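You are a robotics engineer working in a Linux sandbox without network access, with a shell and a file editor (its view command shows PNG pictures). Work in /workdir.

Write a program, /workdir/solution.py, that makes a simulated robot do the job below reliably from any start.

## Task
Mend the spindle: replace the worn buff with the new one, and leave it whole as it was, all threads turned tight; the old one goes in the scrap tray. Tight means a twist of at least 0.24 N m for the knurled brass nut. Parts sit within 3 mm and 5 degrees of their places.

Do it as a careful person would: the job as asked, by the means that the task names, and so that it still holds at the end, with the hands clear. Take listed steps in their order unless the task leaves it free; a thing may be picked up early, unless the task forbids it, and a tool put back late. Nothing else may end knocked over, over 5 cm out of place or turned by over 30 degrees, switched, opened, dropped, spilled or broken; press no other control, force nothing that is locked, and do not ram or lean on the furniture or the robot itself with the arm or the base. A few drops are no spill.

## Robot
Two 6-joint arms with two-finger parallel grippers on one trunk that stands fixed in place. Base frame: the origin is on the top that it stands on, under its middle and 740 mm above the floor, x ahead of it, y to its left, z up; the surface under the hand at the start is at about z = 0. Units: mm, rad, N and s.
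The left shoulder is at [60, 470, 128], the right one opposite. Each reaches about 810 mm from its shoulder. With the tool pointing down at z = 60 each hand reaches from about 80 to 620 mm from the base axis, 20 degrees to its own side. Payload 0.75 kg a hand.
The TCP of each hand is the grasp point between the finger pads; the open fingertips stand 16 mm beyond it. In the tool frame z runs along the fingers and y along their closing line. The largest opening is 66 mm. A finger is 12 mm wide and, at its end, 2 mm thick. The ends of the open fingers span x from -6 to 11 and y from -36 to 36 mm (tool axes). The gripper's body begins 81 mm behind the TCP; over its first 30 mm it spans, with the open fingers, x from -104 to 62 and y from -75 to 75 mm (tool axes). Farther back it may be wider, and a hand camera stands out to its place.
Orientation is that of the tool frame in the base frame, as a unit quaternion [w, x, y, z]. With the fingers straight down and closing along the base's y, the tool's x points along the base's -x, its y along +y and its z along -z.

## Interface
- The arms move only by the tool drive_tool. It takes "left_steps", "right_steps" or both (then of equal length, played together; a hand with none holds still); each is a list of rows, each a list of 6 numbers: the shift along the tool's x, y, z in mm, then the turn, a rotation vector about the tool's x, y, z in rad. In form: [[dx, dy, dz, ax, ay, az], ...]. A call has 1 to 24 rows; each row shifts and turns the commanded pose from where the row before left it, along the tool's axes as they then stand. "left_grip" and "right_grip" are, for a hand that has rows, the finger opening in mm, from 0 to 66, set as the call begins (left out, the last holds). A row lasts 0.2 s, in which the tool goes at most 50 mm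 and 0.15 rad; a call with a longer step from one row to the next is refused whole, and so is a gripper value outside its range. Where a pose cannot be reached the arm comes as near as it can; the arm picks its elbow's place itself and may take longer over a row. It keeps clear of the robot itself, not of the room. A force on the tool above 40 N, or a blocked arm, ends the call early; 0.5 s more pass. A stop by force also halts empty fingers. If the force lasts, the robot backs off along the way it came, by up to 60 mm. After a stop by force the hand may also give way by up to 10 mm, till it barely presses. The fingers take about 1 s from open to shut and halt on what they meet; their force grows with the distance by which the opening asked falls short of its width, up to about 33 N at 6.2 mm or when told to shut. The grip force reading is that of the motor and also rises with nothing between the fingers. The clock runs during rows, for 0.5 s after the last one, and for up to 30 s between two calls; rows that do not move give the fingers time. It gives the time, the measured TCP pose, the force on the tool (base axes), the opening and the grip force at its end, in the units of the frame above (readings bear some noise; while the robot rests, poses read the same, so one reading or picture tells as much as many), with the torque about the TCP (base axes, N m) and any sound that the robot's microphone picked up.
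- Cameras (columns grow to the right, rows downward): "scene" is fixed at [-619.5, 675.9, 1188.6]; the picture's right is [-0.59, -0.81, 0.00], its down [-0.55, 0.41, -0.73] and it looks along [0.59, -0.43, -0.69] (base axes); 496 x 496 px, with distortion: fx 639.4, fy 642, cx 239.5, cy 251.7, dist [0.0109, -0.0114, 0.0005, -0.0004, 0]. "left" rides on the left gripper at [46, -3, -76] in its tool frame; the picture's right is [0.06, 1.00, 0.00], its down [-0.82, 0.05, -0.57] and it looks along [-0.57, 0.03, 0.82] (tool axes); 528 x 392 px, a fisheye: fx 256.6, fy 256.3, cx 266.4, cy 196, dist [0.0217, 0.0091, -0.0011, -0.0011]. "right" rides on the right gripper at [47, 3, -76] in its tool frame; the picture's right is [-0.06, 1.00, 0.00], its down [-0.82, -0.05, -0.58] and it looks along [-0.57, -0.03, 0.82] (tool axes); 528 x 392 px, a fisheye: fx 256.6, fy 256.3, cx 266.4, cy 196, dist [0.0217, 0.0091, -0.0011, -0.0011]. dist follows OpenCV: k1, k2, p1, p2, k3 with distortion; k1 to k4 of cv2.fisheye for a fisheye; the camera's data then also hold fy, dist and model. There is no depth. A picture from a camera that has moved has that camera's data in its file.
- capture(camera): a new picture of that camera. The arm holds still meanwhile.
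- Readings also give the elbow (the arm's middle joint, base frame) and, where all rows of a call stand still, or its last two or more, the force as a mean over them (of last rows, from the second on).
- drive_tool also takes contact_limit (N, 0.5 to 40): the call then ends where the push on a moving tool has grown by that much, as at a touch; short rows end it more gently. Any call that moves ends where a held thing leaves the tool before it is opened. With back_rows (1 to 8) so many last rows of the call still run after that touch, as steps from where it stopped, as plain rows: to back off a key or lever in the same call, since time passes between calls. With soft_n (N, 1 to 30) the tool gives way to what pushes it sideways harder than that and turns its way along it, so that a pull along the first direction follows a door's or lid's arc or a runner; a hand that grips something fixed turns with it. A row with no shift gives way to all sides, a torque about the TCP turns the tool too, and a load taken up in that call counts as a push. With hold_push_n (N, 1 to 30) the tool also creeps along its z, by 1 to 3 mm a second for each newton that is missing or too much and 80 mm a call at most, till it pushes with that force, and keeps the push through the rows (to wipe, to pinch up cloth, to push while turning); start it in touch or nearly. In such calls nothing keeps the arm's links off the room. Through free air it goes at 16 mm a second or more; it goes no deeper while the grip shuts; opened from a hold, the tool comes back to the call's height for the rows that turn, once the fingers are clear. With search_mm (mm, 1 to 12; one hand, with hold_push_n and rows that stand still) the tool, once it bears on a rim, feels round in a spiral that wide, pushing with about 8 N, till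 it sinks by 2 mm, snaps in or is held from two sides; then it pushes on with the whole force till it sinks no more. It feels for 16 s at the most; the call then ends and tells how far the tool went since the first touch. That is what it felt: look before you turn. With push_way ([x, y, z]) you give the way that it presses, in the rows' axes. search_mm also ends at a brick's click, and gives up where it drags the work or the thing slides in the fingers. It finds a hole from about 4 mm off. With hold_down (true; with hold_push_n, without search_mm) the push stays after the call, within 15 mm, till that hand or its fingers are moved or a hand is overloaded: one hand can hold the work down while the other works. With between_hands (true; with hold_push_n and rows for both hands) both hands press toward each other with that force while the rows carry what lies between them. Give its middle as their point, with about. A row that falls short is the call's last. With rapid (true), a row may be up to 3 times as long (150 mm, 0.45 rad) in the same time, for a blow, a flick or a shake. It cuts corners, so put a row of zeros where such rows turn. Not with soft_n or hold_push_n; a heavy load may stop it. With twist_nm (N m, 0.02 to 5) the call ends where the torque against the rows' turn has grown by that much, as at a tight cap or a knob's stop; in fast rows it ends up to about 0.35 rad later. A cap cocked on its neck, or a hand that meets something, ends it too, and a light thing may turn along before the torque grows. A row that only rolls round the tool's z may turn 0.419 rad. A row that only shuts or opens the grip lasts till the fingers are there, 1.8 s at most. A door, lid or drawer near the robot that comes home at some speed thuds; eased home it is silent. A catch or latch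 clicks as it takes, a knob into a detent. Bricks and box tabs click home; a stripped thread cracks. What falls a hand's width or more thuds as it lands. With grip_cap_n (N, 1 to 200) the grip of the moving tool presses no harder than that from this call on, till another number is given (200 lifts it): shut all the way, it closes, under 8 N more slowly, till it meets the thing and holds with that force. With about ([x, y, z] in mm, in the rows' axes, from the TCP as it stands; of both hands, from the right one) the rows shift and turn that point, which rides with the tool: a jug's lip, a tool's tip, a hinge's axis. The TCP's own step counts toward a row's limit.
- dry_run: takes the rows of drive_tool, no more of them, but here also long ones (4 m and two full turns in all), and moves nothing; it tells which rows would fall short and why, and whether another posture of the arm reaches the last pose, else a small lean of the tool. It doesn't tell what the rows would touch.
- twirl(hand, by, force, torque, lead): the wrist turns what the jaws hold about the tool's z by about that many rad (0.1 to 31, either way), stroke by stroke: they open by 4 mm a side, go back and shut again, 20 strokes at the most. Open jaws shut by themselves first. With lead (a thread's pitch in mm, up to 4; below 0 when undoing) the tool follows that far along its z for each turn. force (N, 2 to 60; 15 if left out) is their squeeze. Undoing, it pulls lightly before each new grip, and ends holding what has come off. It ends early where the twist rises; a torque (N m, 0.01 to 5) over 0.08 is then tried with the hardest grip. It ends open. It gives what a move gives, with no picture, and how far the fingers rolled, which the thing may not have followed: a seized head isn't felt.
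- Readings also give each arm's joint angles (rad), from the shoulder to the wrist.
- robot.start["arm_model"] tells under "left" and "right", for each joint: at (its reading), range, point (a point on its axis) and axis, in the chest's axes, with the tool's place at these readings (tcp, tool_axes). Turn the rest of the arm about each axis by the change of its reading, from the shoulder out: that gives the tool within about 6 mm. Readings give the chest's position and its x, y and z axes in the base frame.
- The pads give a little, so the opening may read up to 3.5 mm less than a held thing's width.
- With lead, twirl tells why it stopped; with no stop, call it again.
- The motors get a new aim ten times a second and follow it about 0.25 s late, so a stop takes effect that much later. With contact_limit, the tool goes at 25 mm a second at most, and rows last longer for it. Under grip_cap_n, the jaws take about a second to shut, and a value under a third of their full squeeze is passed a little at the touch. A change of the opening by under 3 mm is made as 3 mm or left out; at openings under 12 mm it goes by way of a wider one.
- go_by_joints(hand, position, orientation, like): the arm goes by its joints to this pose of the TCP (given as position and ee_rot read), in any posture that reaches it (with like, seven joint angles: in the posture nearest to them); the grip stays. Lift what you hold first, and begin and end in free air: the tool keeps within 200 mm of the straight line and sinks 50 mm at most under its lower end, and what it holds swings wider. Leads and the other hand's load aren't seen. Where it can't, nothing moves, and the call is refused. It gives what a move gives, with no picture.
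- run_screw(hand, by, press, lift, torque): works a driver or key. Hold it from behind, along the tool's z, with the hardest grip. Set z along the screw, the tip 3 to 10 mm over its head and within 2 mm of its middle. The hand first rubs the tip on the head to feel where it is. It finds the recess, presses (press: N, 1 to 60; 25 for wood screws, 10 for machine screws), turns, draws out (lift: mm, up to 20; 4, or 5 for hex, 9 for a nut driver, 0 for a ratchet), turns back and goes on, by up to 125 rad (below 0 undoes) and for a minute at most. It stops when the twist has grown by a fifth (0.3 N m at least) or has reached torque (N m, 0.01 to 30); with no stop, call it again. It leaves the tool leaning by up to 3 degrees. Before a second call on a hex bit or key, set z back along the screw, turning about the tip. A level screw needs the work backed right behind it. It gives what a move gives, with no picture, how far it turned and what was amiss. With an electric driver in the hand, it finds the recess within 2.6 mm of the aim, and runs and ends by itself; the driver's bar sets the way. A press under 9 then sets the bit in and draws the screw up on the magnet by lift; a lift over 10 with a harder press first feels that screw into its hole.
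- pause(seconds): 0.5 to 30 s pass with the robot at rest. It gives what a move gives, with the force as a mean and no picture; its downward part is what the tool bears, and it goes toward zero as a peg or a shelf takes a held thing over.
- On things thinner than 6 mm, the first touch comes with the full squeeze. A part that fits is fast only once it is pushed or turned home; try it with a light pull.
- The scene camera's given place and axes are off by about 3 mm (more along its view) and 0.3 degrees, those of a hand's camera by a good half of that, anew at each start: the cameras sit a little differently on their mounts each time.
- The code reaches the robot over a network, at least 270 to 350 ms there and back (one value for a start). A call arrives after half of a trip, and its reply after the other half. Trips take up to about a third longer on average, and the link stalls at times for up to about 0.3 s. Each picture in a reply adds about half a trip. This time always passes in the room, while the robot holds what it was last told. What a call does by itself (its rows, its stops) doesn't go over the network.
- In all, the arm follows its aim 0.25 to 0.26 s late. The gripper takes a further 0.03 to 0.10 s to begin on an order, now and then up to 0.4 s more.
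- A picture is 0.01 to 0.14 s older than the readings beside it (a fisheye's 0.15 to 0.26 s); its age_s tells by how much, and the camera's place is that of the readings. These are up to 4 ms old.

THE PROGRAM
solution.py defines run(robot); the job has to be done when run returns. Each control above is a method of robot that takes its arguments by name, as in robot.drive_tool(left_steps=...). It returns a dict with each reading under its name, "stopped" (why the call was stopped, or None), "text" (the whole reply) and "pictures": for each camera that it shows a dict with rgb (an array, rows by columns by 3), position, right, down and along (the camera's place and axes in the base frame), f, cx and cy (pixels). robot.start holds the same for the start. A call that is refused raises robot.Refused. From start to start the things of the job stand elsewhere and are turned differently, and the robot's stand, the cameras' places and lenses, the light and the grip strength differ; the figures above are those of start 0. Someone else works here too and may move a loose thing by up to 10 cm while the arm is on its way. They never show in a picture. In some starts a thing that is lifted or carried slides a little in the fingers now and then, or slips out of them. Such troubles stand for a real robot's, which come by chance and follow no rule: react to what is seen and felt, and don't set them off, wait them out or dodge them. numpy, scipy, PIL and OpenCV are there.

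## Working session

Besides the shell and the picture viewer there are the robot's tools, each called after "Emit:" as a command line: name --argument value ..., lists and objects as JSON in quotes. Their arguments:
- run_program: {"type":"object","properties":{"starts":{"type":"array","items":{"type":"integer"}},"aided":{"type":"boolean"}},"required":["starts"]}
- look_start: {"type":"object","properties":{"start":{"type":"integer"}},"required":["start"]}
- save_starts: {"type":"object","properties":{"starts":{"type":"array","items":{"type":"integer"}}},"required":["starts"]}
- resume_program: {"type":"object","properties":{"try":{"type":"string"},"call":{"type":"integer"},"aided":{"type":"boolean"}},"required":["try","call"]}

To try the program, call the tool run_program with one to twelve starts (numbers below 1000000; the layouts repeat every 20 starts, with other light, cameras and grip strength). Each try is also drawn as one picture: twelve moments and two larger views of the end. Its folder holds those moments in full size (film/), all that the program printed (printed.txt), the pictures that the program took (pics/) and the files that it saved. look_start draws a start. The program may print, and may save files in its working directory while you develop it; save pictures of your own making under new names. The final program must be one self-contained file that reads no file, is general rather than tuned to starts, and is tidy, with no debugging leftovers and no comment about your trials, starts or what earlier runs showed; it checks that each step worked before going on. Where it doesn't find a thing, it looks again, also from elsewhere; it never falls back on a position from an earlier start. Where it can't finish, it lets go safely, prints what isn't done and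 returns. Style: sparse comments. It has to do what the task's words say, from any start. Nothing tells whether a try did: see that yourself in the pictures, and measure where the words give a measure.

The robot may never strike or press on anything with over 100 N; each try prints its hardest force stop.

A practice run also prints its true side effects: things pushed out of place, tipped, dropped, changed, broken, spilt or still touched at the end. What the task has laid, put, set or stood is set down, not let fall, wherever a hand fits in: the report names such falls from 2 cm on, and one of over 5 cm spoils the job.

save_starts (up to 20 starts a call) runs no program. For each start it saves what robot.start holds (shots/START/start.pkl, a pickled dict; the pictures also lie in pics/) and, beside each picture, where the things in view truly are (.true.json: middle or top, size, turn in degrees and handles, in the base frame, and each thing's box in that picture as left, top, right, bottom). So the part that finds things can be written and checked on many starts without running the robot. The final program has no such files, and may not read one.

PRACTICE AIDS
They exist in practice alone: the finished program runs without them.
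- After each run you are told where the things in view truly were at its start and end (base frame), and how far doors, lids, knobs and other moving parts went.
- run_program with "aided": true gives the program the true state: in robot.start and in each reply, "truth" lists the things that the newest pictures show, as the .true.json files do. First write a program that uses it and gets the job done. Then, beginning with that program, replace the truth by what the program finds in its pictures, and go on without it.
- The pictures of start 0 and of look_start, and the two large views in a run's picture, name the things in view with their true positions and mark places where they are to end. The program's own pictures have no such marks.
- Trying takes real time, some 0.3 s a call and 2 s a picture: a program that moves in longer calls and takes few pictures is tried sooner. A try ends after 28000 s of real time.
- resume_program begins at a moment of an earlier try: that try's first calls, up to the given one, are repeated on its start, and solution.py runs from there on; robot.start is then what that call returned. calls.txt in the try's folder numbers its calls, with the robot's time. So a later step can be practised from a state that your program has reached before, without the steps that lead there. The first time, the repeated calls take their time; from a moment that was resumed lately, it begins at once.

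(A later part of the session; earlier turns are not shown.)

```bash
cd /workdir && wc src/*.py dev/*.py && cat src/a_base.py src/b_things.py
```

```text
   188    933   6629 src/a_base.py
    65    454   3086 src/b_things.py
   256   1751  12982 src/c_vision.py
   360   2139  17564 src/d_arm.py
   391   2178  18891 src/e_job.py
    13     58    718 dev/build.py
  1262   7462  59193 dev/core.py
    87    261   3821 dev/exp.py
   121    330   6896 dev/fit0.py
    21     70    893 dev/freeze.py
    30     75   1616 dev/geo.py
    39     89   1658 dev/kin.py
    22     62   1035 dev/lagdata.py
     9     33    409 dev/mont.py
    90    297   4677 dev/rec.py
    34     85   1650 dev/rig0.py
    15     53    571 dev/rp.py
    10     35    478 dev/show.py
    23     53   1391 dev/t1.py
    24     69   1557 dev/t10.py
    22     76   1108 dev/t11.py
    24     89   1413 dev/t12.py
    26    123   1627 dev/t13.py
    20     74   1393 dev/t14.py
    20     57    934 dev/t15.py
    16     52    977 dev/t16.py
    15     37    622 dev/t17.py
    11     91    928 dev/t18.py
    52    179   3379 dev/t2.py
    22     52   1217 dev/t3.py
    18     62    950 dev/t4.py
    34    154   2228 dev/t5.py
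    20     58   1035 dev/t6.py
    22     91   1693 dev/t7.py
    41    172   2826 dev/t8.py
    32    112   1994 dev/t9.py
    40    118   2219 dev/x.py
  3495  18084 172258 total
import copy
from functools import cached_property

import cv2
import numpy as np
from scipy.spatial import ConvexHull
from scipy.spatial.transform import Rotation

UP = np.array([0.0, 0.0, 1.0])


class Trouble(Exception):
    """A step cannot be done."""


class Slipped(Trouble):
    """The part has left the fingers."""


# ---------------------------------------------------------------- geometry

def rot(v):
    return cv2.Rodrigues(np.asarray(v, float))[0]


def rotvec(R):
    return Rotation.from_matrix(R).as_rotvec()


def frame(R=None, p=(0, 0, 0)):
    M = np.eye(4)
    if R is not None:
        M[:3, :3] = R
    M[:3, 3] = p
    return M


def inv(M):
    return frame(M[:3, :3].T, -M[:3, :3].T @ M[:3, 3])


def apply(M, P):
    return np.asarray(P, float) @ M[:3, :3].T + M[:3, 3]


def unit(v):
    return v / (np.linalg.norm(v, axis=-1, keepdims=True) + 1e-12)


def offset(A, B):
    """The shift and turn that take pose B to pose A."""
    return np.r_[A[:3, 3] - B[:3, 3], rotvec(A[:3, :3] @ B[:3, :3].T)]


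def nudged(M, d):
    return frame(rot(d[3:]) @ M[:3, :3], M[:3, 3] + d[:3])


def along(axis, p):
    """A pose at p whose z lies along axis."""
    x = unit(np.cross([0.0, 1.0, 0.0], axis) if abs(axis[1]) < 0.9 else np.cross(axis, UP))
    return frame(np.c_[x, np.cross(axis, x), axis], p)


def spread_in(M, shift, turn):
    """A pose covariance with these deviations along and about the axes of M."""
    T = np.kron(np.eye(2), M[:3, :3])
    return T @ np.diag(np.square(np.r_[shift, turn])) @ T.T


def apart(a, b):
    """The distance as seen from above."""
    return np.linalg.norm(np.asarray(a)[..., :2] - np.asarray(b)[..., :2], axis=-1)


def lean(axis):
    """Degrees between an axis and the vertical."""
    return np.degrees(np.arccos(np.clip(axis[2], -1, 1)))


# ---------------------------------------------------------------- shapes

class Turned:
    """A body of revolution, as frusta (low radius, high radius, low z, high z) from the bottom up."""

    def __init__(self, steps, bore=0.0):
        self.steps = np.array(steps, float)
        self.bore = bore
        self.rings = sorted({ring for a, b, z0, z1 in steps for ring in ((a, z0), (b, z1))})
        if bore:
            self.rings += [(bore, steps[0][2]), (bore, steps[-1][3])]

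    def edges(self, eye, gap):
        """Points and tangents of the rims and of the outline as seen from eye."""
        points, tangents = [], []
        for r, z in self.rings:
            n = max(12, int(2 * np.pi * r / gap))
            a = (np.arange(n) + 0.5) * 2 * np.pi / n
            points.append(np.c_[r * np.cos(a), r * np.sin(a), np.full(n, z)])
            tangents.append(np.c_[-np.sin(a), np.cos(a), np.zeros(n)])
        for r0, r1, z0, z1 in self.steps:
            slope = (r1 - r0) / (z1 - z0)
            c = (r0 + slope * (eye[2] - z0)) / max(np.hypot(*eye[:2]), 1e-6)
            n = int(1.5 * (z1 - z0) / gap)
            if abs(c) > 0.9 or not n:
                continue
            t = (np.arange(n) + 0.5) / n
            for side in (-1, 1):
                a = np.arctan2(eye[1], eye[0]) + side * np.arccos(c)
                out = np.array([np.cos(a), np.sin(a), 0])
                points.append(np.outer(r0 + (r1 - r0) * t, out) + np.outer(z0 + (z1 - z0) * t, UP))
                tangents.append(np.tile(slope * out + UP, (n, 1)))
        return np.vstack(points), np.vstack(tangents)

    def hides(self, P, eye, slack=0.15):
        D = eye - P
        dz = np.where(np.abs(D[:, 2]) < 1e-9, 1e-9, D[:, 2])
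        hidden = np.zeros(len(P), bool)
        for k, (r0, r1, z0, z1) in enumerate(self.steps):
            based = k > 0 and self.steps[k - 1, 1] >= r0
            capped = k + 1 < len(self.steps) and self.steps[k + 1, 0] >= r1
            ta = (z0 + (-slack if based else slack) - P[:, 2]) / dz
            tb = (z1 + (slack if capped else -slack) - P[:, 2]) / dz
            t0, t1 = np.maximum(np.minimum(ta, tb), 0), np.minimum(np.maximum(ta, tb), 1)
            slope = (r1 - r0) / (z1 - z0)
            r, dr = r0 - slack + slope * (P[:, 2] - z0), slope * D[:, 2]
            a = D[:, 0] ** 2 + D[:, 1] ** 2 - dr ** 2
            b = P[:, 0] * D[:, 0] + P[:, 1] * D[:, 1] - r * dr
            c = P[:, 0] ** 2 + P[:, 1] ** 2 - r ** 2
            tm = np.clip(-b / np.where(np.abs(a) < 1e-9, 1e-9, a), t0, t1)
            hidden |= (t1 > t0) & (np.min([(a * t + 2 * b) * t + c for t in (t0, t1, tm)], 0) < 0)
        ends = [P + D * np.maximum((z - P[:, 2]) / dz, 0)[:, None] for z in (self.steps[0, 2], self.steps[-1, 3])]
        return hidden & (np.maximum(*[np.hypot(*end[:, :2].T) for end in ends]) > self.bore + 0.01)


class Slab:
    """A flat block with a bevelled rim, given as (inset, z) pairs. Only its outline counts as an edge."""

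    def __init__(self, half, rim):
        self.half, self.rim = np.array(half, float), np.array(rim, float)

    def edges(self, eye, gap):
        points, tangents = [], []
        for k in (0, 1):
            for side in (-1, 1):
                out = self.half[k] - self.rim[:, 0]
                i = np.argmax(np.arctan2(out - side * eye[k], eye[2] - self.rim[:, 1]))
                along = np.arange(4 - self.half[1 - k], self.half[1 - k] - 4, gap)
                P = np.zeros((len(along), 3))
                P[:, k], P[:, 1 - k], P[:, 2] = side * out[i], along, self.rim[i, 1]
                points.append(P)
                tangents.append(np.tile(np.eye(3)[1 - k], (len(P), 1)))
        return np.vstack(points), np.vstack(tangents)

    def hides(self, P, eye):
        return np.zeros(len(P), bool)


class Lines:
    """Straight edges that hide nothing."""

    def __init__(self, ends):
        self.ends = np.array(ends, float)

    def edges(self, eye, gap):
        runs = [np.linspace(a, b, 2 + int(np.linalg.norm(b - a) / gap)) for a, b in self.ends]
        return np.vstack(runs), np.vstack([np.tile(unit(r[-1] - r[0]), (len(r), 1)) for r in runs])

    def hides(self, P, eye):
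        return np.zeros(len(P), bool)


class Lump:
    """A convex body that only hides things."""

    def __init__(self, corners):
        self.corners = np.array(corners, float)
        self.faces = ConvexHull(self.corners).equations

    def hides(self, P, eye, margin=0.8):
        start = P @ self.faces[:, :3].T + self.faces[:, 3] - margin
        rate = (eye - P) @ self.faces[:, :3].T
        t = -start / np.where(np.abs(rate) < 1e-9, 1e-9, rate)
        return np.where(rate < 0, t, 0).max(1).clip(0) < np.where(rate >= 0, t, 1).min(1).clip(None, 1)


def discs(*rows):
    return [(r, r, z0, z1) for r, z0, z1 in rows]


# ---------------------------------------------------------------- the spindle, its parts and the hand

class Part:
    """A ring on the spindle. It is gripped by its top step, with the hand pitched by so many degrees."""

    def __init__(self, name, steps, pitch, tips, soft=False):
        self.name, self.pitch, self.tips, self.soft = name, pitch, tips, soft
        self.shape = Turned(discs(*steps), BORE)
        self.radius = max(s[0] for s in steps)
        self.width, self.height = 2 * steps[-1][0], steps[-1][2]
        self.opening = min(66, self.width + 22)
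        self.seat = self.place = None


BORE, SHAFT_TOP, SHOULDER = 6.0, 176.0, 40.0
BUFF = [(44.8, 0, 18), (20, 18, 32)]
BASE = [(Slab((50, 70), [(0, 1), (0, 8.5), (2.6, 11.7)]), frame()),
        (Turned([(30, 22, 12, SHOULDER)]), frame())]
TIP = [(Turned(discs((5, SHAFT_TOP - 0.35, SHAFT_TOP - 0.15))), frame())]
BASE += [(Turned(discs((5.4, 12, 15))), frame(p=(x, y, 0))) for x in (-35.7, 35.7) for y in (-55.7, 55.7)]


def make_parts():
    """The stack from the bottom up, and the new buff. A buff sits so low that the palm must lean past the shaft."""
    stack = [Part("worn buff", BUFF, 42, 20.0),
             Part("brush", [(45, 0, 17.5), (27, 17.5, 18), (20, 18, 32)], 20, 20.0),
             Part("spacer", [(14, 0, 16)], 20, 3.0),
             Part("burnisher", [(38, 0, 14), (20, 14, 28)], 20, 16.0, soft=True),
             Part("flange", [(24, 0, 4), (15, 4, 14)], 20, 5.8),
             Part("nut", [(11.2, 0, 4), (18, 4, 16)], 0, 2.0)]
    z = SHOULDER
    for part in stack:
        part.seat, z = z, z + part.height
    new = Part("new buff", BUFF, 42, 20.0)
    new.seat = SHOULDER
    return stack, new


def spindle_bodies(stack):
    low = stack[-1].seat + stack[-1].height if stack else SHOULDER
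    shaft = [(Turned(discs((6, low, SHAFT_TOP - 2), (5, SHAFT_TOP - 2, SHAFT_TOP))), frame())] if low < SHAFT_TOP - 2 else []
    return BASE + shaft + [(part.shape, frame(p=(0, 0, part.seat))) for part in stack]


# One finger in the tool frame, with y counted outward from the end of its pad.
FINGER_EDGES = np.array([[[8.4, 0.09, 16.24], [0.6, -0.07, 15.9]],
                         [[-2.0, 0.23, 14.13], [-21.44, 5.37, -41.72]],
                         [[8.54, 3.73, 14.59], [16.03, 17.99, -21.31]]])
FINGER_LUMPS = [[(9.3, 0, 16.5), (-0.7, 0, 16.5), (9.3, 2.5, 16.5), (-0.7, 2.5, 16.5),
                 (-25, 6, -53), (17, 5, -33), (18.5, 23, -33), (-25, 30, -53)],
                [(17, 5, -33), (20, 30, -33), (23, 7, -45), (23, 36, -42), (23, 7, -72), (23, 45, -72),
                 (-25, 6, -53), (-25, 40, -53), (-25, 7, -72), (-25, 45, -72)]]
FINGER_CORNER = np.array([9.3, 0, 16.5])


def on_finger(points, side, gap):
    return (np.array(points, float) + [0, gap / 2, 0]) * [1, side, 1]


# Where on the pads a part's axis should pass, for each pitch of the hand, and how near the shoulder that pitch works.
PADS = {0: (0.3, 0, 8), 20: (3.5, 0, 8), 42: (7, 0, 14)}
NEAREST = {0: 150, 20: 205, 42: 250}
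TRAY_HALF, TRAY_RIM, TRAY_FLOOR = np.array([75.0, 85.0]), 35.0, 4.0
```

```bash
cd /workdir && cat src/c_vision.py
```

```text
# ---------------------------------------------------------------- pictures

class View:
    """A picture, its lens, and the bodies (in the camera's frame) that stand in the way."""

    def __init__(self, picture):
        self.rgb = np.asarray(picture["rgb"])
        self.size = np.array(self.rgb.shape[1::-1])
        self.focus = np.array([picture["f"], picture.get("fy", picture["f"])], float)
        self.centre = np.array([picture["cx"], picture["cy"]], float)
        self.dist = np.r_[np.array(picture.get("dist", []), float), np.zeros(5)]
        self.fisheye = picture.get("model") == "fisheye"
        axes = np.array([picture["right"], picture["down"], picture["along"]], float).T
        self.pose = frame(Rotation.from_matrix(axes).as_matrix(), picture["position"])
        self.screens = []
        self.mask = np.zeros(self.rgb.shape[:2], bool)
        self.q = None

    @cached_property
    def tones(self):
        r, g, b = np.moveaxis(np.sqrt(self.rgb.astype(np.float32) + 8) * 16, 2, 0)
        return np.dstack([(r + g + b) / 3, 1.2 * (r - g), 0.6 * (r + g) - 1.2 * b])

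    @cached_property
    def ridges(self):
        smooth = cv2.GaussianBlur(self.tones, (0, 0), 1.1)
        gx, gy = cv2.Sobel(smooth, cv2.CV_32F, 1, 0) / 8, cv2.Sobel(smooth, cv2.CV_32F, 0, 1) / 8
        g = [np.linalg.norm(gx * np.cos(a) + gy * np.sin(a), axis=2) for a in np.arange(8) * np.pi / 8]
        ridges = np.array([cv2.GaussianBlur(np.tanh(np.maximum(g[k] - g[k - 4], 0) / 6), (0, 0), 1.0) for k in range(8)])
        ridges[:, self.mask] = 0.15
        ridges[:, [0, -1]] = ridges[:, :, [0, -1]] = 0.1
        return ridges

    @cached_property
    def hues(self):
        """Each pixel's colour against that of the table top: logarithms of brightness, red share and blue share."""
        r, g, b = np.moveaxis(np.log(cv2.GaussianBlur(self.rgb.astype(np.float32), (0, 0), 1.2) + 4), 2, 0)
        colours = np.dstack([g, r - g, b - g])
        seen, uv = self.sees(grid((60, -480), (420, 480), 10.0))
        table = self.lookup(colours, uv)[seen] if seen.sum() > 50 else colours[~self.mask]
        warm = (table[:, 1] - table[:, 2] > 0.3) & (table[:, 1] < 0.7)
        return colours - np.median(table[warm] if warm.sum() > 20 else table, 0)

    def pixels(self, P):
        k = self.dist
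        if self.fisheye:
            r = np.hypot(P[..., 0], P[..., 1]) + 1e-9
            t = np.minimum(np.arctan2(r, P[..., 2]), 1.7)
            s = t * t
            xy = P[..., :2] * (t * (1 + s * (k[0] + s * (k[1] + s * (k[2] + s * k[3])))) / r)[..., None]
        else:
            x, y = np.moveaxis(P[..., :2] / np.maximum(P[..., 2:], 1e-3), -1, 0).clip(-1.5, 1.5)
            s = x * x + y * y
            g = 1 + s * (k[0] + s * (k[1] + s * k[4]))
            xy = np.stack([x * g + 2 * k[2] * x * y + k[3] * (s + 2 * x * x),
                           y * g + k[2] * (s + 2 * y * y) + 2 * k[3] * x * y], -1)
        return xy * self.focus + self.centre

    def rays(self, uv):
        aim = uv = np.asarray(uv, float)
        for _ in range(4):
            xy = (aim - self.centre) / self.focus
            t = np.linalg.norm(xy, axis=-1, keepdims=True) + 1e-9
            ray = np.concatenate([xy * np.sin(t) / t, np.cos(t)] if self.fisheye else [xy, t * 0 + 1], -1)
            aim = aim + uv - self.pixels(ray)
        return unit(ray)

    def inside(self, uv, margin=3):
        return ((uv > margin) & (uv < self.size - 1 - margin)).all(-1)

    def sees(self, points):
        """Which points of the room lie in the picture and clear of the fingers, and their pixels."""
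        uv = self.pixels(apply(inv(self.pose), points))
        return self.inside(uv) & ~self.lookup(self.mask, uv), uv

    def lookup(self, image, uv):
        at = np.clip(np.round(uv).astype(int), 0, self.size - 1)
        return image[at[..., 1], at[..., 0]]

    def add_fingers(self, mount, gap):
        mask = np.zeros(self.mask.shape, np.uint8)
        for side in (-1, 1):
            for corners in FINGER_LUMPS:
                lump = Lump(apply(inv(mount), on_finger(corners, side, gap)))
                self.screens.append((lump, frame()))
                cv2.fillConvexPoly(mask, cv2.convexHull(self.pixels(lump.corners).astype(np.int32)), 1)
        self.mask = cv2.dilate(mask, np.ones((5, 5), np.uint8)) > 0

    def outline(self, M, bodies, gap=2.0, screened=True):
        """The visible edge points of bodies at pose M in the camera: points, pixels and normals."""
        eye = inv(M)[:3, 3]
        found = [(B, *shape.edges(apply(np.linalg.inv(B), eye), gap)) for shape, B in bodies]
        P = np.vstack([apply(B, p) for B, p, _ in found])
        D = np.vstack([d @ B[:3, :3].T for B, _, d in found])
        uv = self.pixels(apply(M, P))
        keep = self.inside(uv) if screened else np.ones(len(P), bool)
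        for shape, B in bodies + [(s, inv(M) @ B) for s, B in self.screens if screened]:
            back = np.linalg.inv(B)
            keep[keep] = ~shape.hides(apply(back, P[keep]), apply(back, eye))
        P, D, uv = P[keep], D[keep], uv[keep]
        along = unit(self.pixels(apply(M, P + 0.1 * D)) - uv)
        return P, uv, np.c_[along[:, 1], -along[:, 0]]

    def nearest_edges(self, uv, normals, width):
        """How far along each normal the likeliest edge lies, and its contrast."""
        reach = np.ceil(2.2 * width) + 1
        s = np.arange(-reach, reach + 0.01, 0.5)
        tones = 0
        for aside in (-1.2, 0, 1.2):
            at = (uv + aside * normals[:, ::-1] * [-1, 1])[:, None] + s[:, None] * normals[:, None]
            tones = tones + cv2.remap(self.tones, at.astype(np.float32), None, cv2.INTER_CUBIC,
                                      borderMode=cv2.BORDER_REPLICATE)
        g, s = np.linalg.norm(tones[:, 4:] - tones[:, :-4], axis=2) / 6, s[2:-2]
        peak = (g[:, 1:-1] >= g[:, :-2]) & (g[:, 1:-1] > g[:, 2:])
        merit = peak * np.sqrt(g[:, 1:-1]) * np.exp(-0.5 * (s[1:-1] / (1.2 * width)) ** 2)
        k = merit.argmax(1) + 1
        a, b, c = (g[np.arange(len(g)), k + i] for i in (-1, 0, 1))
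        return s[k] + 0.5 * np.clip(0.5 * (a - c) / np.minimum(a - 2 * b + c, -1e-6), -0.5, 0.5), b * peak.any(1)

    def edge_strength(self, uv, normals):
        """From 0 to 1: how clear an edge with that normal lies at each pixel."""
        way = np.round(np.arctan2(normals[..., 1], normals[..., 0]) * 8 / np.pi).astype(int) % 8
        at = np.clip(np.round(uv).astype(int), 0, self.size - 1)
        return self.ridges[way, at[..., 1], at[..., 0]]


class Fit:
    """The pose of bodies in a picture, refined on their edges from pose M, with a prior about pose mean."""

    def __init__(self, view, bodies, M, spread, mean=None, widths=(3, 2, 1.5, 1.2, 1.2)):
        mean = M if mean is None else mean
        prior = np.linalg.inv(spread) if np.ndim(spread) == 2 else np.diag(1 / np.square(spread))
        self.pose, self.count, self.support, self.info = M, 0, 0.0, np.zeros((6, 6))
        for width in widths:
            P, uv, normals = view.outline(M, bodies)
            if len(P) < 12:
                return
            miss, contrast = view.nearest_edges(uv, normals, width)
            X = apply(M, P)
            G = np.stack([((view.pixels(X + 0.01 * e) - uv) * normals).sum(1) * 100 for e in np.eye(3)], 1)
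            J = np.c_[G, np.cross(X - M[:3, 3], G)]
            sure, pull, step = np.clip((contrast - 2) / 8, 0, 1), prior @ offset(M, mean), np.zeros(6)
            for k in range(5):
                w = sure / (1 + ((miss - J @ step) / (width * (0.5 if k else 1))) ** 2) ** 2
                info = J.T @ (J * w[:, None])
                step = np.linalg.solve(info + prior, J.T @ (w * miss) - pull)
            M = nudged(M, step)
        self.pose, self.count, self.info = M, len(P), info
        self.support = float((np.clip((contrast - 2) / 4, 0, 1) * (np.abs(miss - J @ step) < 0.9)).mean())


def best_aim(view, bodies, M, reach):
    """M turned about the camera so that the outline lies best on the picture's edges, within reach pixels."""
    span = np.arange(-reach, reach + 1, 1.5)
    shifts = np.stack(np.meshgrid(span, span), -1).reshape(-1, 1, 2)
    found = []
    for roll in np.linspace(-1, 1, 5) * reach / 350:
        rolled = frame(rot(unit(M[:3, 3]) * roll)) @ M
        _, uv, normals = view.outline(rolled, bodies, 5.0)
        if len(uv) >= 12:
            score = view.edge_strength(uv + shifts, normals).mean(1)
            a, b = view.rays([uv.mean(0), uv.mean(0) + shifts[score.argmax(), 0]])
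            found.append((score.max(), frame(rot(np.cross(a, b))) @ rolled))
    return max(found, key=lambda f: f[0])[1] if found else M


def camera_mount(view, mount, gap):
    """The camera's pose on the hand, corrected by where the fingers appear."""
    bodies = [(Lines([on_finger(edge, side, gap) for edge in FINGER_EDGES for side in (-1, 1)]), frame())]
    M = inv(mount)
    P, uv, normals = view.outline(M, bodies)
    shifts = np.stack(np.meshgrid(np.arange(-4, 4.1, 0.5), np.arange(-4, 4.1, 0.5), np.arange(-8, 8.1, 1)), -1)
    shifts = shifts.reshape(-1, 1, 3)
    score = view.edge_strength(view.pixels(apply(M, P) + shifts), normals).mean(1)
    first = frame(p=shifts[score.argmax(), 0]) @ M
    fit = Fit(view, bodies, first, (2, 2, 3, 0.003, 0.003, 0.003), M, (2, 1.5, 1, 1))
    return inv(fit.pose), fit.support


def grid(low, high, step):
    x, y = np.meshgrid(*[np.arange(a, b + step / 2, step) for a, b in zip(low, high)], indexing="ij")
    return np.stack([x, y, 0 * x], -1)


TABLE = grid((-100, -600), (700, 600), 5.0)


def bare_wood(view):
    light, red, blue = np.moveaxis(view.hues, 2, 0)
    return (light > -0.8) & (light < 0.6) & (np.abs(red) < 0.11) & (np.abs(blue) < 0.2) & ~view.mask


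def red_paint(view):
    return (view.hues[..., 1] > 0.45) & (view.hues[..., 2] > -0.1) & ~view.mask


def scan(view, bodies, around, reach):
    """Likely places of upright bodies on the table within reach of a point, the likeliest first."""
    found = []
    for centre in around + grid((-reach, -reach), (reach, reach), 50.0).reshape(-1, 3):
        M = inv(view.pose) @ frame(p=centre)
        far = np.linalg.norm(M[:3, 3])
        if far < 900 + 900 * (not view.fisheye) and view.inside(view.pixels(M[:3, 3]), -20):
            size = far / view.focus[0]
            P, _, normals = view.outline(M, bodies, max(5 * size, 4.0), screened=False)
            shifts = grid((-25, -25), (25, 25), max(1.8 * size, 1.5)).reshape(-1, 1, 3)
            score = view.edge_strength(view.pixels(apply(M, P + shifts)), normals).mean(1)
            found.append((score.max(), centre + shifts[score.argmax(), 0]))
    return [place for _, place in sorted(found, key=lambda f: -f[0])]


def fit_upright(view, bodies, place, doubt=10.0):
    C = inv(view.pose)
    return Fit(view, bodies, C @ frame(p=place), spread_in(C, [doubt] * 2 + [doubt / 2], [doubt / 200] * 3),
               widths=(4, 3, 2, 1.5, 1.2, 1.2))


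def ring_of(radius, z=0.0):
    a = np.arange(24) * np.pi / 12
    return np.c_[radius * np.cos(a), radius * np.sin(a), np.full(24, z)]


def fit_held(view, part, mount, hold, squash=1.0):
    """The part between the fingers. It may have slid on the pads and pivoted about their closing line."""
    bodies, C, pivot = [(part.shape, np.diag([1, squash, 1, 1]))], inv(mount), np.array([3.0, 0, 10])
    shifts = grid((-7, -7), (7, 7), 0.75).reshape(-1, 1, 3)[..., [0, 2, 1]]
    tilts, starts, scores = np.radians(np.arange(-30, 31, 3)), [], []
    for tilt in tilts:
        R = rot([0, tilt, 0])
        T = frame(R, pivot - R @ pivot) @ along(hold.axis, hold.point)
        P, _, normals = view.outline(C @ T, bodies, 3.0)
        score = view.edge_strength(view.pixels(apply(C, apply(T, P) + shifts)), normals).sum(1) / max(len(P), 20)
        starts.append(C @ frame(p=shifts[score.argmax(), 0]) @ T)
        scores.append(score.max())
    padded = np.r_[0, scores, 0]
    peaks = [k for k in np.argsort(scores)[::-1] if scores[k] >= max(padded[k], padded[k + 2])][:3]
    fits = [(Fit(view, bodies, M, spread_in(C, (3, 1, 3), (0.03, 0.12, 0.03)), widths=(2, 1.5, 1.2, 1.2)), tilt)
            for M, tilt in [(starts[k], tilts[k]) for k in peaks] + [(C @ along(hold.axis, hold.point), 0)]]
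    return max(fits, key=lambda f: f[0].support - 0.3 * abs(f[1]))[0]


def tray_middle(view):
    """The middle of the red tray, where all of it is in the picture."""
    red, foot = red_paint(view), True
    for z in (0, TRAY_RIM):
        seen, uv = view.sees(TABLE + UP * z)
        foot = foot & seen & view.lookup(red, uv)
    count, labels, stats, _ = cv2.connectedComponentsWithStats(foot.astype(np.uint8))
    if count > 1:
        cells = TABLE[labels == 1 + stats[1:, cv2.CC_STAT_AREA].argmax()]
        middle, size, _ = cv2.minAreaRect(cells[:, :2].astype(np.float32))
        if np.abs(np.sort(size) + 3 - 2 * TRAY_HALF).max() < 16:
            return np.r_[middle, 0]
    return None
```

```bash
cd /workdir && cat src/d_arm.py
```

```text
# ---------------------------------------------------------------- arms

JOINTS = [0, 1, 3, 4, 5, 6]
FRICTION = np.array([0.0055, 0.0056, 0.007, 0.003, 0.003, 0.003])
DROOP = np.array([0, 0.0098, 0.01, 0, 0.0015, 0])
# What the readings may be off by: the stand, the plate's turn, joint zeros, joint scales, the hand's seat.
ERROR_SPREAD = np.r_[30, 30, 3, 0.1, 0.012, 0.012, 0.012, 0.04, 0.04, 0.04, [0.008] * 6, [1.0] * 3, [0.008] * 3]
MID_POSTURE = np.array([0, 0, 1.8, 0, 1.0, 0])
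LOOKOUT = np.array([-0.34, 1.58, 0, 1.9, 0])


class Hold:
    """A point and an upward axis in the tool frame.

    That leaves one freedom. Either a rolling joint keeps a fixed angle, or the hand leans aside by swing.
    """

    def __init__(self, point, axis, swing=0.0):
        self.point, self.axis = np.array(point, float), unit(np.array(axis, float))
        self.swing, self.roll = swing, 0.0
        self.fixed = None if swing else 3 if self.axis[2] > -0.87 else 5

    @staticmethod
    def pitched(degrees, swing=0.0):
        return Hold((0, 0, 0), [-np.sin(np.radians(degrees)), 0, -np.cos(np.radians(degrees))], swing)

    @staticmethod
    def on(part, pitch=None, swing=0.0):
        """The hold whose point is the middle of the part's underside."""
        pitch = part.pitch if pitch is None else pitch
        hold, pad = Hold.pitched(pitch, swing), np.array(PADS[pitch], float)
        return hold.but(point=pad - hold.axis * (part.tips + (pad - FINGER_CORNER) @ hold.axis))

    def but(self, **changes):
        other = copy.copy(self)
        vars(other).update(changes)
        return other


class Arm:
    """One arm: its kinematics, what its camera has shown about their errors, and its moves."""

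    def __init__(self, robot, side):
        self.robot, self.side = robot, side
        start = robot.start
        model = start["arm_model"][side]
        chest = frame(np.array(start["chest axes"], float).T, start["chest position"])
        self.zero = np.array(model["at"])[JOINTS]
        self.limits = np.array(model["range"])[JOINTS]
        self.pivots = apply(chest, np.array(model["point"])[JOINTS])
        self.axes = unit(np.array(model["axis"])[JOINTS] @ chest[:3, :3].T)
        self.tool = chest @ frame(Rotation.from_matrix(np.array(model["tool_axes"]).T).as_matrix(), model["tcp"])
        self.shoulder = self.pivots[1]
        self.heading = self.bearing(self.tool[:3, 3])
        self.error, self.doubt = np.zeros(len(ERROR_SPREAD)), np.diag(ERROR_SPREAD ** 2)
        self.lag = np.array([DROOP + FRICTION, DROOP - FRICTION])
        self.take(start)
        self.command, self.adrift = self.chain(self.q)[0], True
        self.mount = inv(self.command) @ View(start["pictures"][side]).pose
        self.hold, self.held, self.views = Hold.pitched(0), None, []

    def chain(self, q):
        """The tool's pose, and each joint's axis and pivot."""
        M, axes, pivots = np.eye(4), [], []
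        for axis, pivot, turn in zip(self.axes, self.pivots, q - self.zero):
            axes.append(M[:3, :3] @ axis)
            pivots.append(apply(M, pivot))
            R = rot(axis * turn)
            M = M @ frame(R, pivot - R @ pivot)
        return M @ self.tool, np.array(axes), np.array(pivots)

    def true_chain(self, q, error=None):
        e = self.error if error is None else error
        M, axes, pivots = self.chain(q + e[4:10] + e[10:16] * (q - MID_POSTURE - [self.zero[0], 0, 0, 0, 0, 0]))
        return frame(p=e[:3]) @ M @ frame(rot(e[19:22]), e[16:19]), axes, pivots + e[:3]

    def pose(self, q=None):
        return self.true_chain(self.q if q is None else q)[0]

    def where(self, hold=None):
        return apply(self.pose(), (hold or self.hold).point)

    def take(self, reply):
        """Note a reply's readings, with the joint angles made to agree with the finer reading of the pose."""
        w, x, y, z = reply[self.side + "_ee_rot"]
        read = frame(Rotation.from_quat([x, y, z, w]).as_matrix(), reply[self.side + "_position"])
        q = np.array(reply[self.side + "_joint angles"], float)[JOINTS]
        M, axes, pivots = self.chain(q)
        weight = np.array([1, 1, 1, 100, 100, 100])
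        J = np.vstack([np.cross(axes, M[:3, 3] - pivots).T, axes.T]) * weight[:, None]
        self.q = q + np.linalg.solve(J.T @ J + 900 * np.eye(6), J.T @ (offset(read, M) * weight))
        self.gap = reply[self.side + "_finger_gap"]
        self.reply = reply
        return reply

    def bearing(self, target):
        return np.arctan2(*(np.asarray(target)[:2] - self.shoulder[:2])[::-1])

    def outward(self, target, swing=0.0):
        return rot(UP * (self.bearing(target) + swing))[:, 0]

    def solve(self, hold, target, q=None, up=UP):
        """Joint angles that put the hold's point at target with its axis along up; None if out of reach."""
        if q is None:
            q = np.r_[self.zero[0] + (self.bearing(target) - self.heading) * np.sign(self.axes[0, 2]), MID_POSTURE[1:]]
        q = np.array(q, float)
        free = np.arange(6) != hold.fixed
        q[~free] = hold.roll
        aside, weight = np.cross(UP, self.outward(target, hold.swing)), 200.0 * free.all()
        for _ in range(40):
            M, axes, pivots = self.true_chain(q)
            point, axis = apply(M, hold.point), M[:3, :3] @ hold.axis
            miss = np.r_[target - point, 200 * (up - axis), -weight * M[:3, 2] @ aside]
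            if np.abs(miss).max() < 0.02:
                return q if q[2] > 0.33 else None
            J = np.c_[np.cross(axes, point - pivots), 200 * np.cross(axes, axis), weight * np.cross(axes, M[:3, 2]) @ aside]
            step = np.linalg.solve(J[free] @ J[free].T + 10 * np.eye(free.sum()), J[free] @ miss)
            q[free] += step * min(1, 0.4 / np.abs(step).max())
            q = np.clip(q, self.limits[:, 0] + 0.03, self.limits[:, 1] - 0.03)
        return None

    def call(self, name, **arguments):
        return self.take(getattr(self.robot, name)(**arguments))

    def play(self, rows, goal, gap=None, **options):
        """Run rows that lead to the commanded pose goal. False if they were cut short."""
        if gap is not None:
            options[self.side + "_grip"] = float(gap)
        for k in range(0, len(rows), 24):
            reply = self.call("drive_tool", **{self.side + "_steps": rows[k:k + 24]}, **options)
            if reply["stopped"] or "out of reach" in reply["text"]:
                self.command, self.adrift = self.chain(self.q if reply["stopped"] else self.rest())[0], True
                self.check_grip()
                return False
        self.command = goal
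        self.check_grip()
        return True

    def check_grip(self):
        if self.held and (self.gap < self.held.width - 9 or "left the tool" in (self.reply["stopped"] or "")):
            part, self.held = self.held, None
            raise Slipped(f"the {part.name} slipped out of the fingers")

    def send(self, commands, **options):
        """Play commanded joint angles, a row each."""
        poses = [self.command]
        for q in commands:
            goal, last = self.chain(q)[0], poses[-1]
            d = offset(goal, last)
            n = int(max(np.linalg.norm(d[:3]) / 48, np.linalg.norm(d[3:]) / 0.145)) + 1
            poses += [nudged(last, d * k / n) for k in range(1, n + 1)]
        steps = [inv(a) @ b for a, b in zip(poses, poses[1:])]
        return self.play([np.r_[s[:3, 3], rotvec(s[:3, :3])].tolist() for s in steps], poses[-1], **options)

    def rest(self, q=None):
        """The command under which the joints stay at q with no pull on their friction."""
        q = self.q if q is None else q
        return q - self.lag.mean(0) * self.load(q)

    def load(self, q):
        """Droop and friction grow with the arm's reach and with what it carries."""
        M, _, pivots = self.chain(q)
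        elbow, wrist, hand = (np.vstack([pivots[[2, 4]], M[:3, 3]]) - self.shoulder) @ self.outward(pivots[4])
        weight = 1.15 if self.held and self.held.radius > 20 else 1.0
        return np.array([1, weight * max(0.5, 1 + elbow / 190 + (hand - wrist) / 800), weight, 1, 1, 1])

    def sync(self):
        """Make the command known again. Only in free air."""
        goal = self.chain(self.rest())[0]
        x, y, z, w = Rotation.from_matrix(goal[:3, :3]).as_quat()
        try:
            self.call("go_by_joints", hand=self.side, position=goal[:3, 3].tolist(), orientation=[w, x, y, z],
                      like=np.insert(self.q, 2, 0).tolist())
            self.command, self.adrift = goal, False
        except self.robot.Refused:
            pass

    def glide(self, path, learn=True):
        """Follow joint angles, leading each joint by its friction, and let the lead go at the end."""
        way, commands, last = np.zeros(6), [], self.q
        for q in path:
            way = np.where(np.abs(q - last) > 4e-4, np.sign(q - last), way)
            commands.append(self.rest(q) + way * self.load(q) * (self.lag[0] - self.lag[1]) / 2)
            last = q
        gain = np.array([0.3, 0.7, 0.6, 0.25, 0.25, 0.25]) * (1 if len(path) < 4 else 0.6)
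        free = self.send(commands + commands[-1:] * 3 + [self.rest(last)])
        if free and learn:
            miss = np.clip(self.joint_miss(last) / self.load(last), -0.006, 0.006)
            self.lag += gain * miss * np.array([way < 0, way > 0])
            middle, half = self.lag.mean(0), np.clip((self.lag[0] - self.lag[1]) / 2, 0.3 * FRICTION, 2.5 * FRICTION)
            self.lag = np.array([middle + half, middle - half])
        return free

    def joint_miss(self, q):
        """Reading less q, with what the fixed rolling joint is off by put down to the other one."""
        miss, fixed = self.q - q, self.hold.fixed
        if fixed == 3:
            miss[5] += miss[3] * (self.chain(q)[1][3] @ self.chain(q)[1][5])
            miss[3] = 0
        return miss

    def line(self, hold, targets, pace):
        """Joint angles along straight lines through targets, pace mm a row; None if out of reach."""
        path, last = [self.q], self.where(hold)
        for target in targets:
            n = int(np.linalg.norm(target - last) / pace) + 1
            for point in np.linspace(last, target, n + 1)[1:]:
                path.append(self.solve(hold, point, path[-1]))
                if path[-1] is None:
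                    return None
            last = np.asarray(target, float)
        return path[1:]

    def move(self, *targets, hold=None, pace=25.0, learn=True):
        """Carry the hold's point straight through targets. A change of hold is spread over the way."""
        self.hold = hold or self.hold
        path = self.line(self.hold, targets, pace)
        if path is None:
            raise Trouble(f"the {self.side} hand cannot reach {np.round(targets[-1])}")
        first = self.solve(self.hold, self.where(), self.q)
        surplus = self.q - (path[0] if first is None else first)
        path = [path[0]] * max(0, int(np.abs(surplus).max() / 0.08) + 1 - len(path)) + path
        fade = np.linspace(1, 0, len(path) + 1)[1:]
        return self.glide([q + f * surplus for q, f in zip(path, fade)], learn)

    def swing(self, *postures):
        """Go through postures, joint by joint."""
        path = [self.q]
        for q in postures:
            path += list(np.linspace(path[-1], q, int(np.abs(q - path[-1]).max() / 0.1) + 2)[1:])
        return self.glide(path[1:])

    def stand_by(self, heading=15):
        """Draw the hand back and up, then turn the arm by so many degrees toward the middle."""
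        inward = -np.sign(self.shoulder[1]) * np.radians(heading) - self.heading
        self.swing(np.r_[self.q[0], LOOKOUT], np.r_[self.zero[0] + inward * np.sign(self.axes[0, 2]), LOOKOUT])

    def settle(self, target, across=1.0, height=1.0, tries=4):
        for _ in range(tries):
            d = target - self.where()
            if np.hypot(*d[:2]) < across and abs(d[2]) < height and lean(self.pose()[:3, :3] @ self.hold.axis) < 1:
                break
            self.move(target, pace=10.0)

    def dipped(self, z, q=None):
        """The posture in which the shoulder alone has brought the hold's point to height z."""
        q = np.array(self.q if q is None else q)
        for _ in range(2):
            M, axes, pivots = self.true_chain(q)
            point = apply(M, self.hold.point)
            q[1] += (z - point[2]) / np.cross(axes[1], point - pivots[1])[2]
        return q

    def poise(self, target, above, across=0.5):
        """Hover where a dip of the shoulder leads to target. The last trim is by the wrist, the shortest lever."""
        for _ in range(6):
            M, axes, pivots = self.true_chain(self.dipped(target[2]))
            point = apply(M, self.hold.point)
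            d, z = (target - point)[:2], self.where()[2] - target[2]
            note("   poise", d, "%.1f %.1f" % (z, lean(M[:3, :3] @ self.hold.axis)))  #dev
            if np.hypot(*d) > 2.5 or abs(z - above) > 2.5 or lean(M[:3, :3] @ self.hold.axis) > 1.2:
                self.glide([self.dipped(target[2] + above, self.reach(self.hold, target))])
            elif np.hypot(*d) > across:
                J = np.cross(axes, point - pivots).T[:2] * [0, 0, 0, 1, 1, 0]
                step = J.T @ np.linalg.solve(J @ J.T + 400 * np.eye(2), d)
                self.glide([self.q + step * (np.abs(step) > 6e-4)])
            else:
                break

    def reach(self, hold, target):
        q = self.solve(hold, target, self.q)
        if q is None:
            raise Trouble(f"the {self.side} hand cannot reach {np.round(target)}")
        return q

    def dip(self, z):
        """Go to height z by the shoulder alone, while friction keeps the other joints where they are."""
        self.glide(np.linspace(self.q, self.dipped(z), 4)[1:], learn=False)
        return self.where()[2]

    def slide(self, dz, pace=6.0):
        """Go up or down from where the hand is, and keep its lean. Returns how far it went."""
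        start, up, path = self.where(), self.pose()[:3, :3] @ self.hold.axis, [self.q]
        hold = self.hold.but(roll=self.q[self.hold.fixed or 0])
        for z in np.linspace(0, dz, int(abs(dz) / pace) + 2)[1:]:
            q = self.solve(hold, start + UP * z, path[-1], up)
            path.append(path[-1] if q is None else q)
        self.glide(path[1:], learn=False)
        return self.where()[2] - start[2]

    def wound(self):
        """How far the wrist has rolled clockwise from its middle."""
        M, axes, _ = self.chain(self.q)
        return self.q[5] * np.sign(axes[5] @ M[:3, 2])

    def roll(self, by, gap=None, step=0.41, **options):
        """Turn about the tool's z, clockwise from above, once the fingers have gone to gap."""
        n = int(abs(by) / step) + 1
        rows = [[0.0] * 6] * (gap is not None) + [[0, 0, 0, 0, 0, float(by / n)]] * n
        return self.play(rows, self.command @ frame(rot(UP * by)), gap, **options)

    def grip(self, gap, **options):
        self.play([[0.0] * 6], self.command, gap, **options)

    def take_hold(self, part):
        """Shut the fingers; False if it is not the part's width that stops them."""
        self.grip(part.width - 4.8 if part.soft else 0)
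        self.held = part if -7 < self.gap - part.width < 2 else None
        return self.held is not None

    def let_go(self, gap):
        self.held = None
        self.send([self.rest()])
        self.grip(gap)

    def shoot(self):
        return self.robot.capture(camera=self.side)["pictures"][self.side], self.q

    def develop(self, picture, q):
        view = View(picture)
        view.pose, view.q = self.pose(q) @ self.mount, q
        view.add_fingers(self.mount, self.gap)
        return view

    def look(self):
        return self.develop(*self.shoot())

    def calibrate(self, pictures):
        mounts = [camera_mount(View(picture), self.mount, self.gap) for picture in pictures]
        best = max(support for _, support in mounts)
        good = [offset(mount, self.mount) for mount, support in mounts if support >= 0.85 * best]
        note("mount", [round(s, 2) for _, s in mounts], np.median(good, 0)[:3], np.ptp(good, axis=0)[:3])  #dev
        self.mount = nudged(self.mount, np.median(good, 0))

    def reckon_again(self, view):
        """An earlier picture, placed by what has been learnt since."""
        view.pose = self.pose(view.q) @ self.mount
        return view

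    def spindle_in_camera(self, spindle, q, error):
        return inv(self.true_chain(q, error)[0] @ self.mount) @ spindle @ frame(rot(UP * error[3]))

    def expect(self, spindle, q):
        """Where the spindle should appear in the camera, and how that depends on the errors."""
        M = self.spindle_in_camera(spindle, q, self.error)
        steps = np.diag(ERROR_SPREAD * 0.01)
        J = np.array([offset(self.spindle_in_camera(spindle, q, self.error + s), M) / s.sum() for s in steps]).T
        return M, J

    def learn(self, spindle, fit, q):
        """A Kalman step on the errors, from one sighting of the spindle."""
        noise = 6 * np.linalg.inv(fit.info + np.diag([1e-4] * 3 + [1.0] * 3)) + np.diag([0.2] * 3 + [0.0012] * 3) ** 2
        before = self.error
        for _ in range(2):
            M, J = self.expect(spindle, q)
            gain = self.doubt @ J.T @ np.linalg.inv(J @ self.doubt @ J.T + noise)
            self.error = before + gain @ (offset(fit.pose, M) + J @ (self.error - before))
        self.doubt = self.doubt - gain @ J @ self.doubt + np.diag(ERROR_SPREAD * 0.004) ** 2
```

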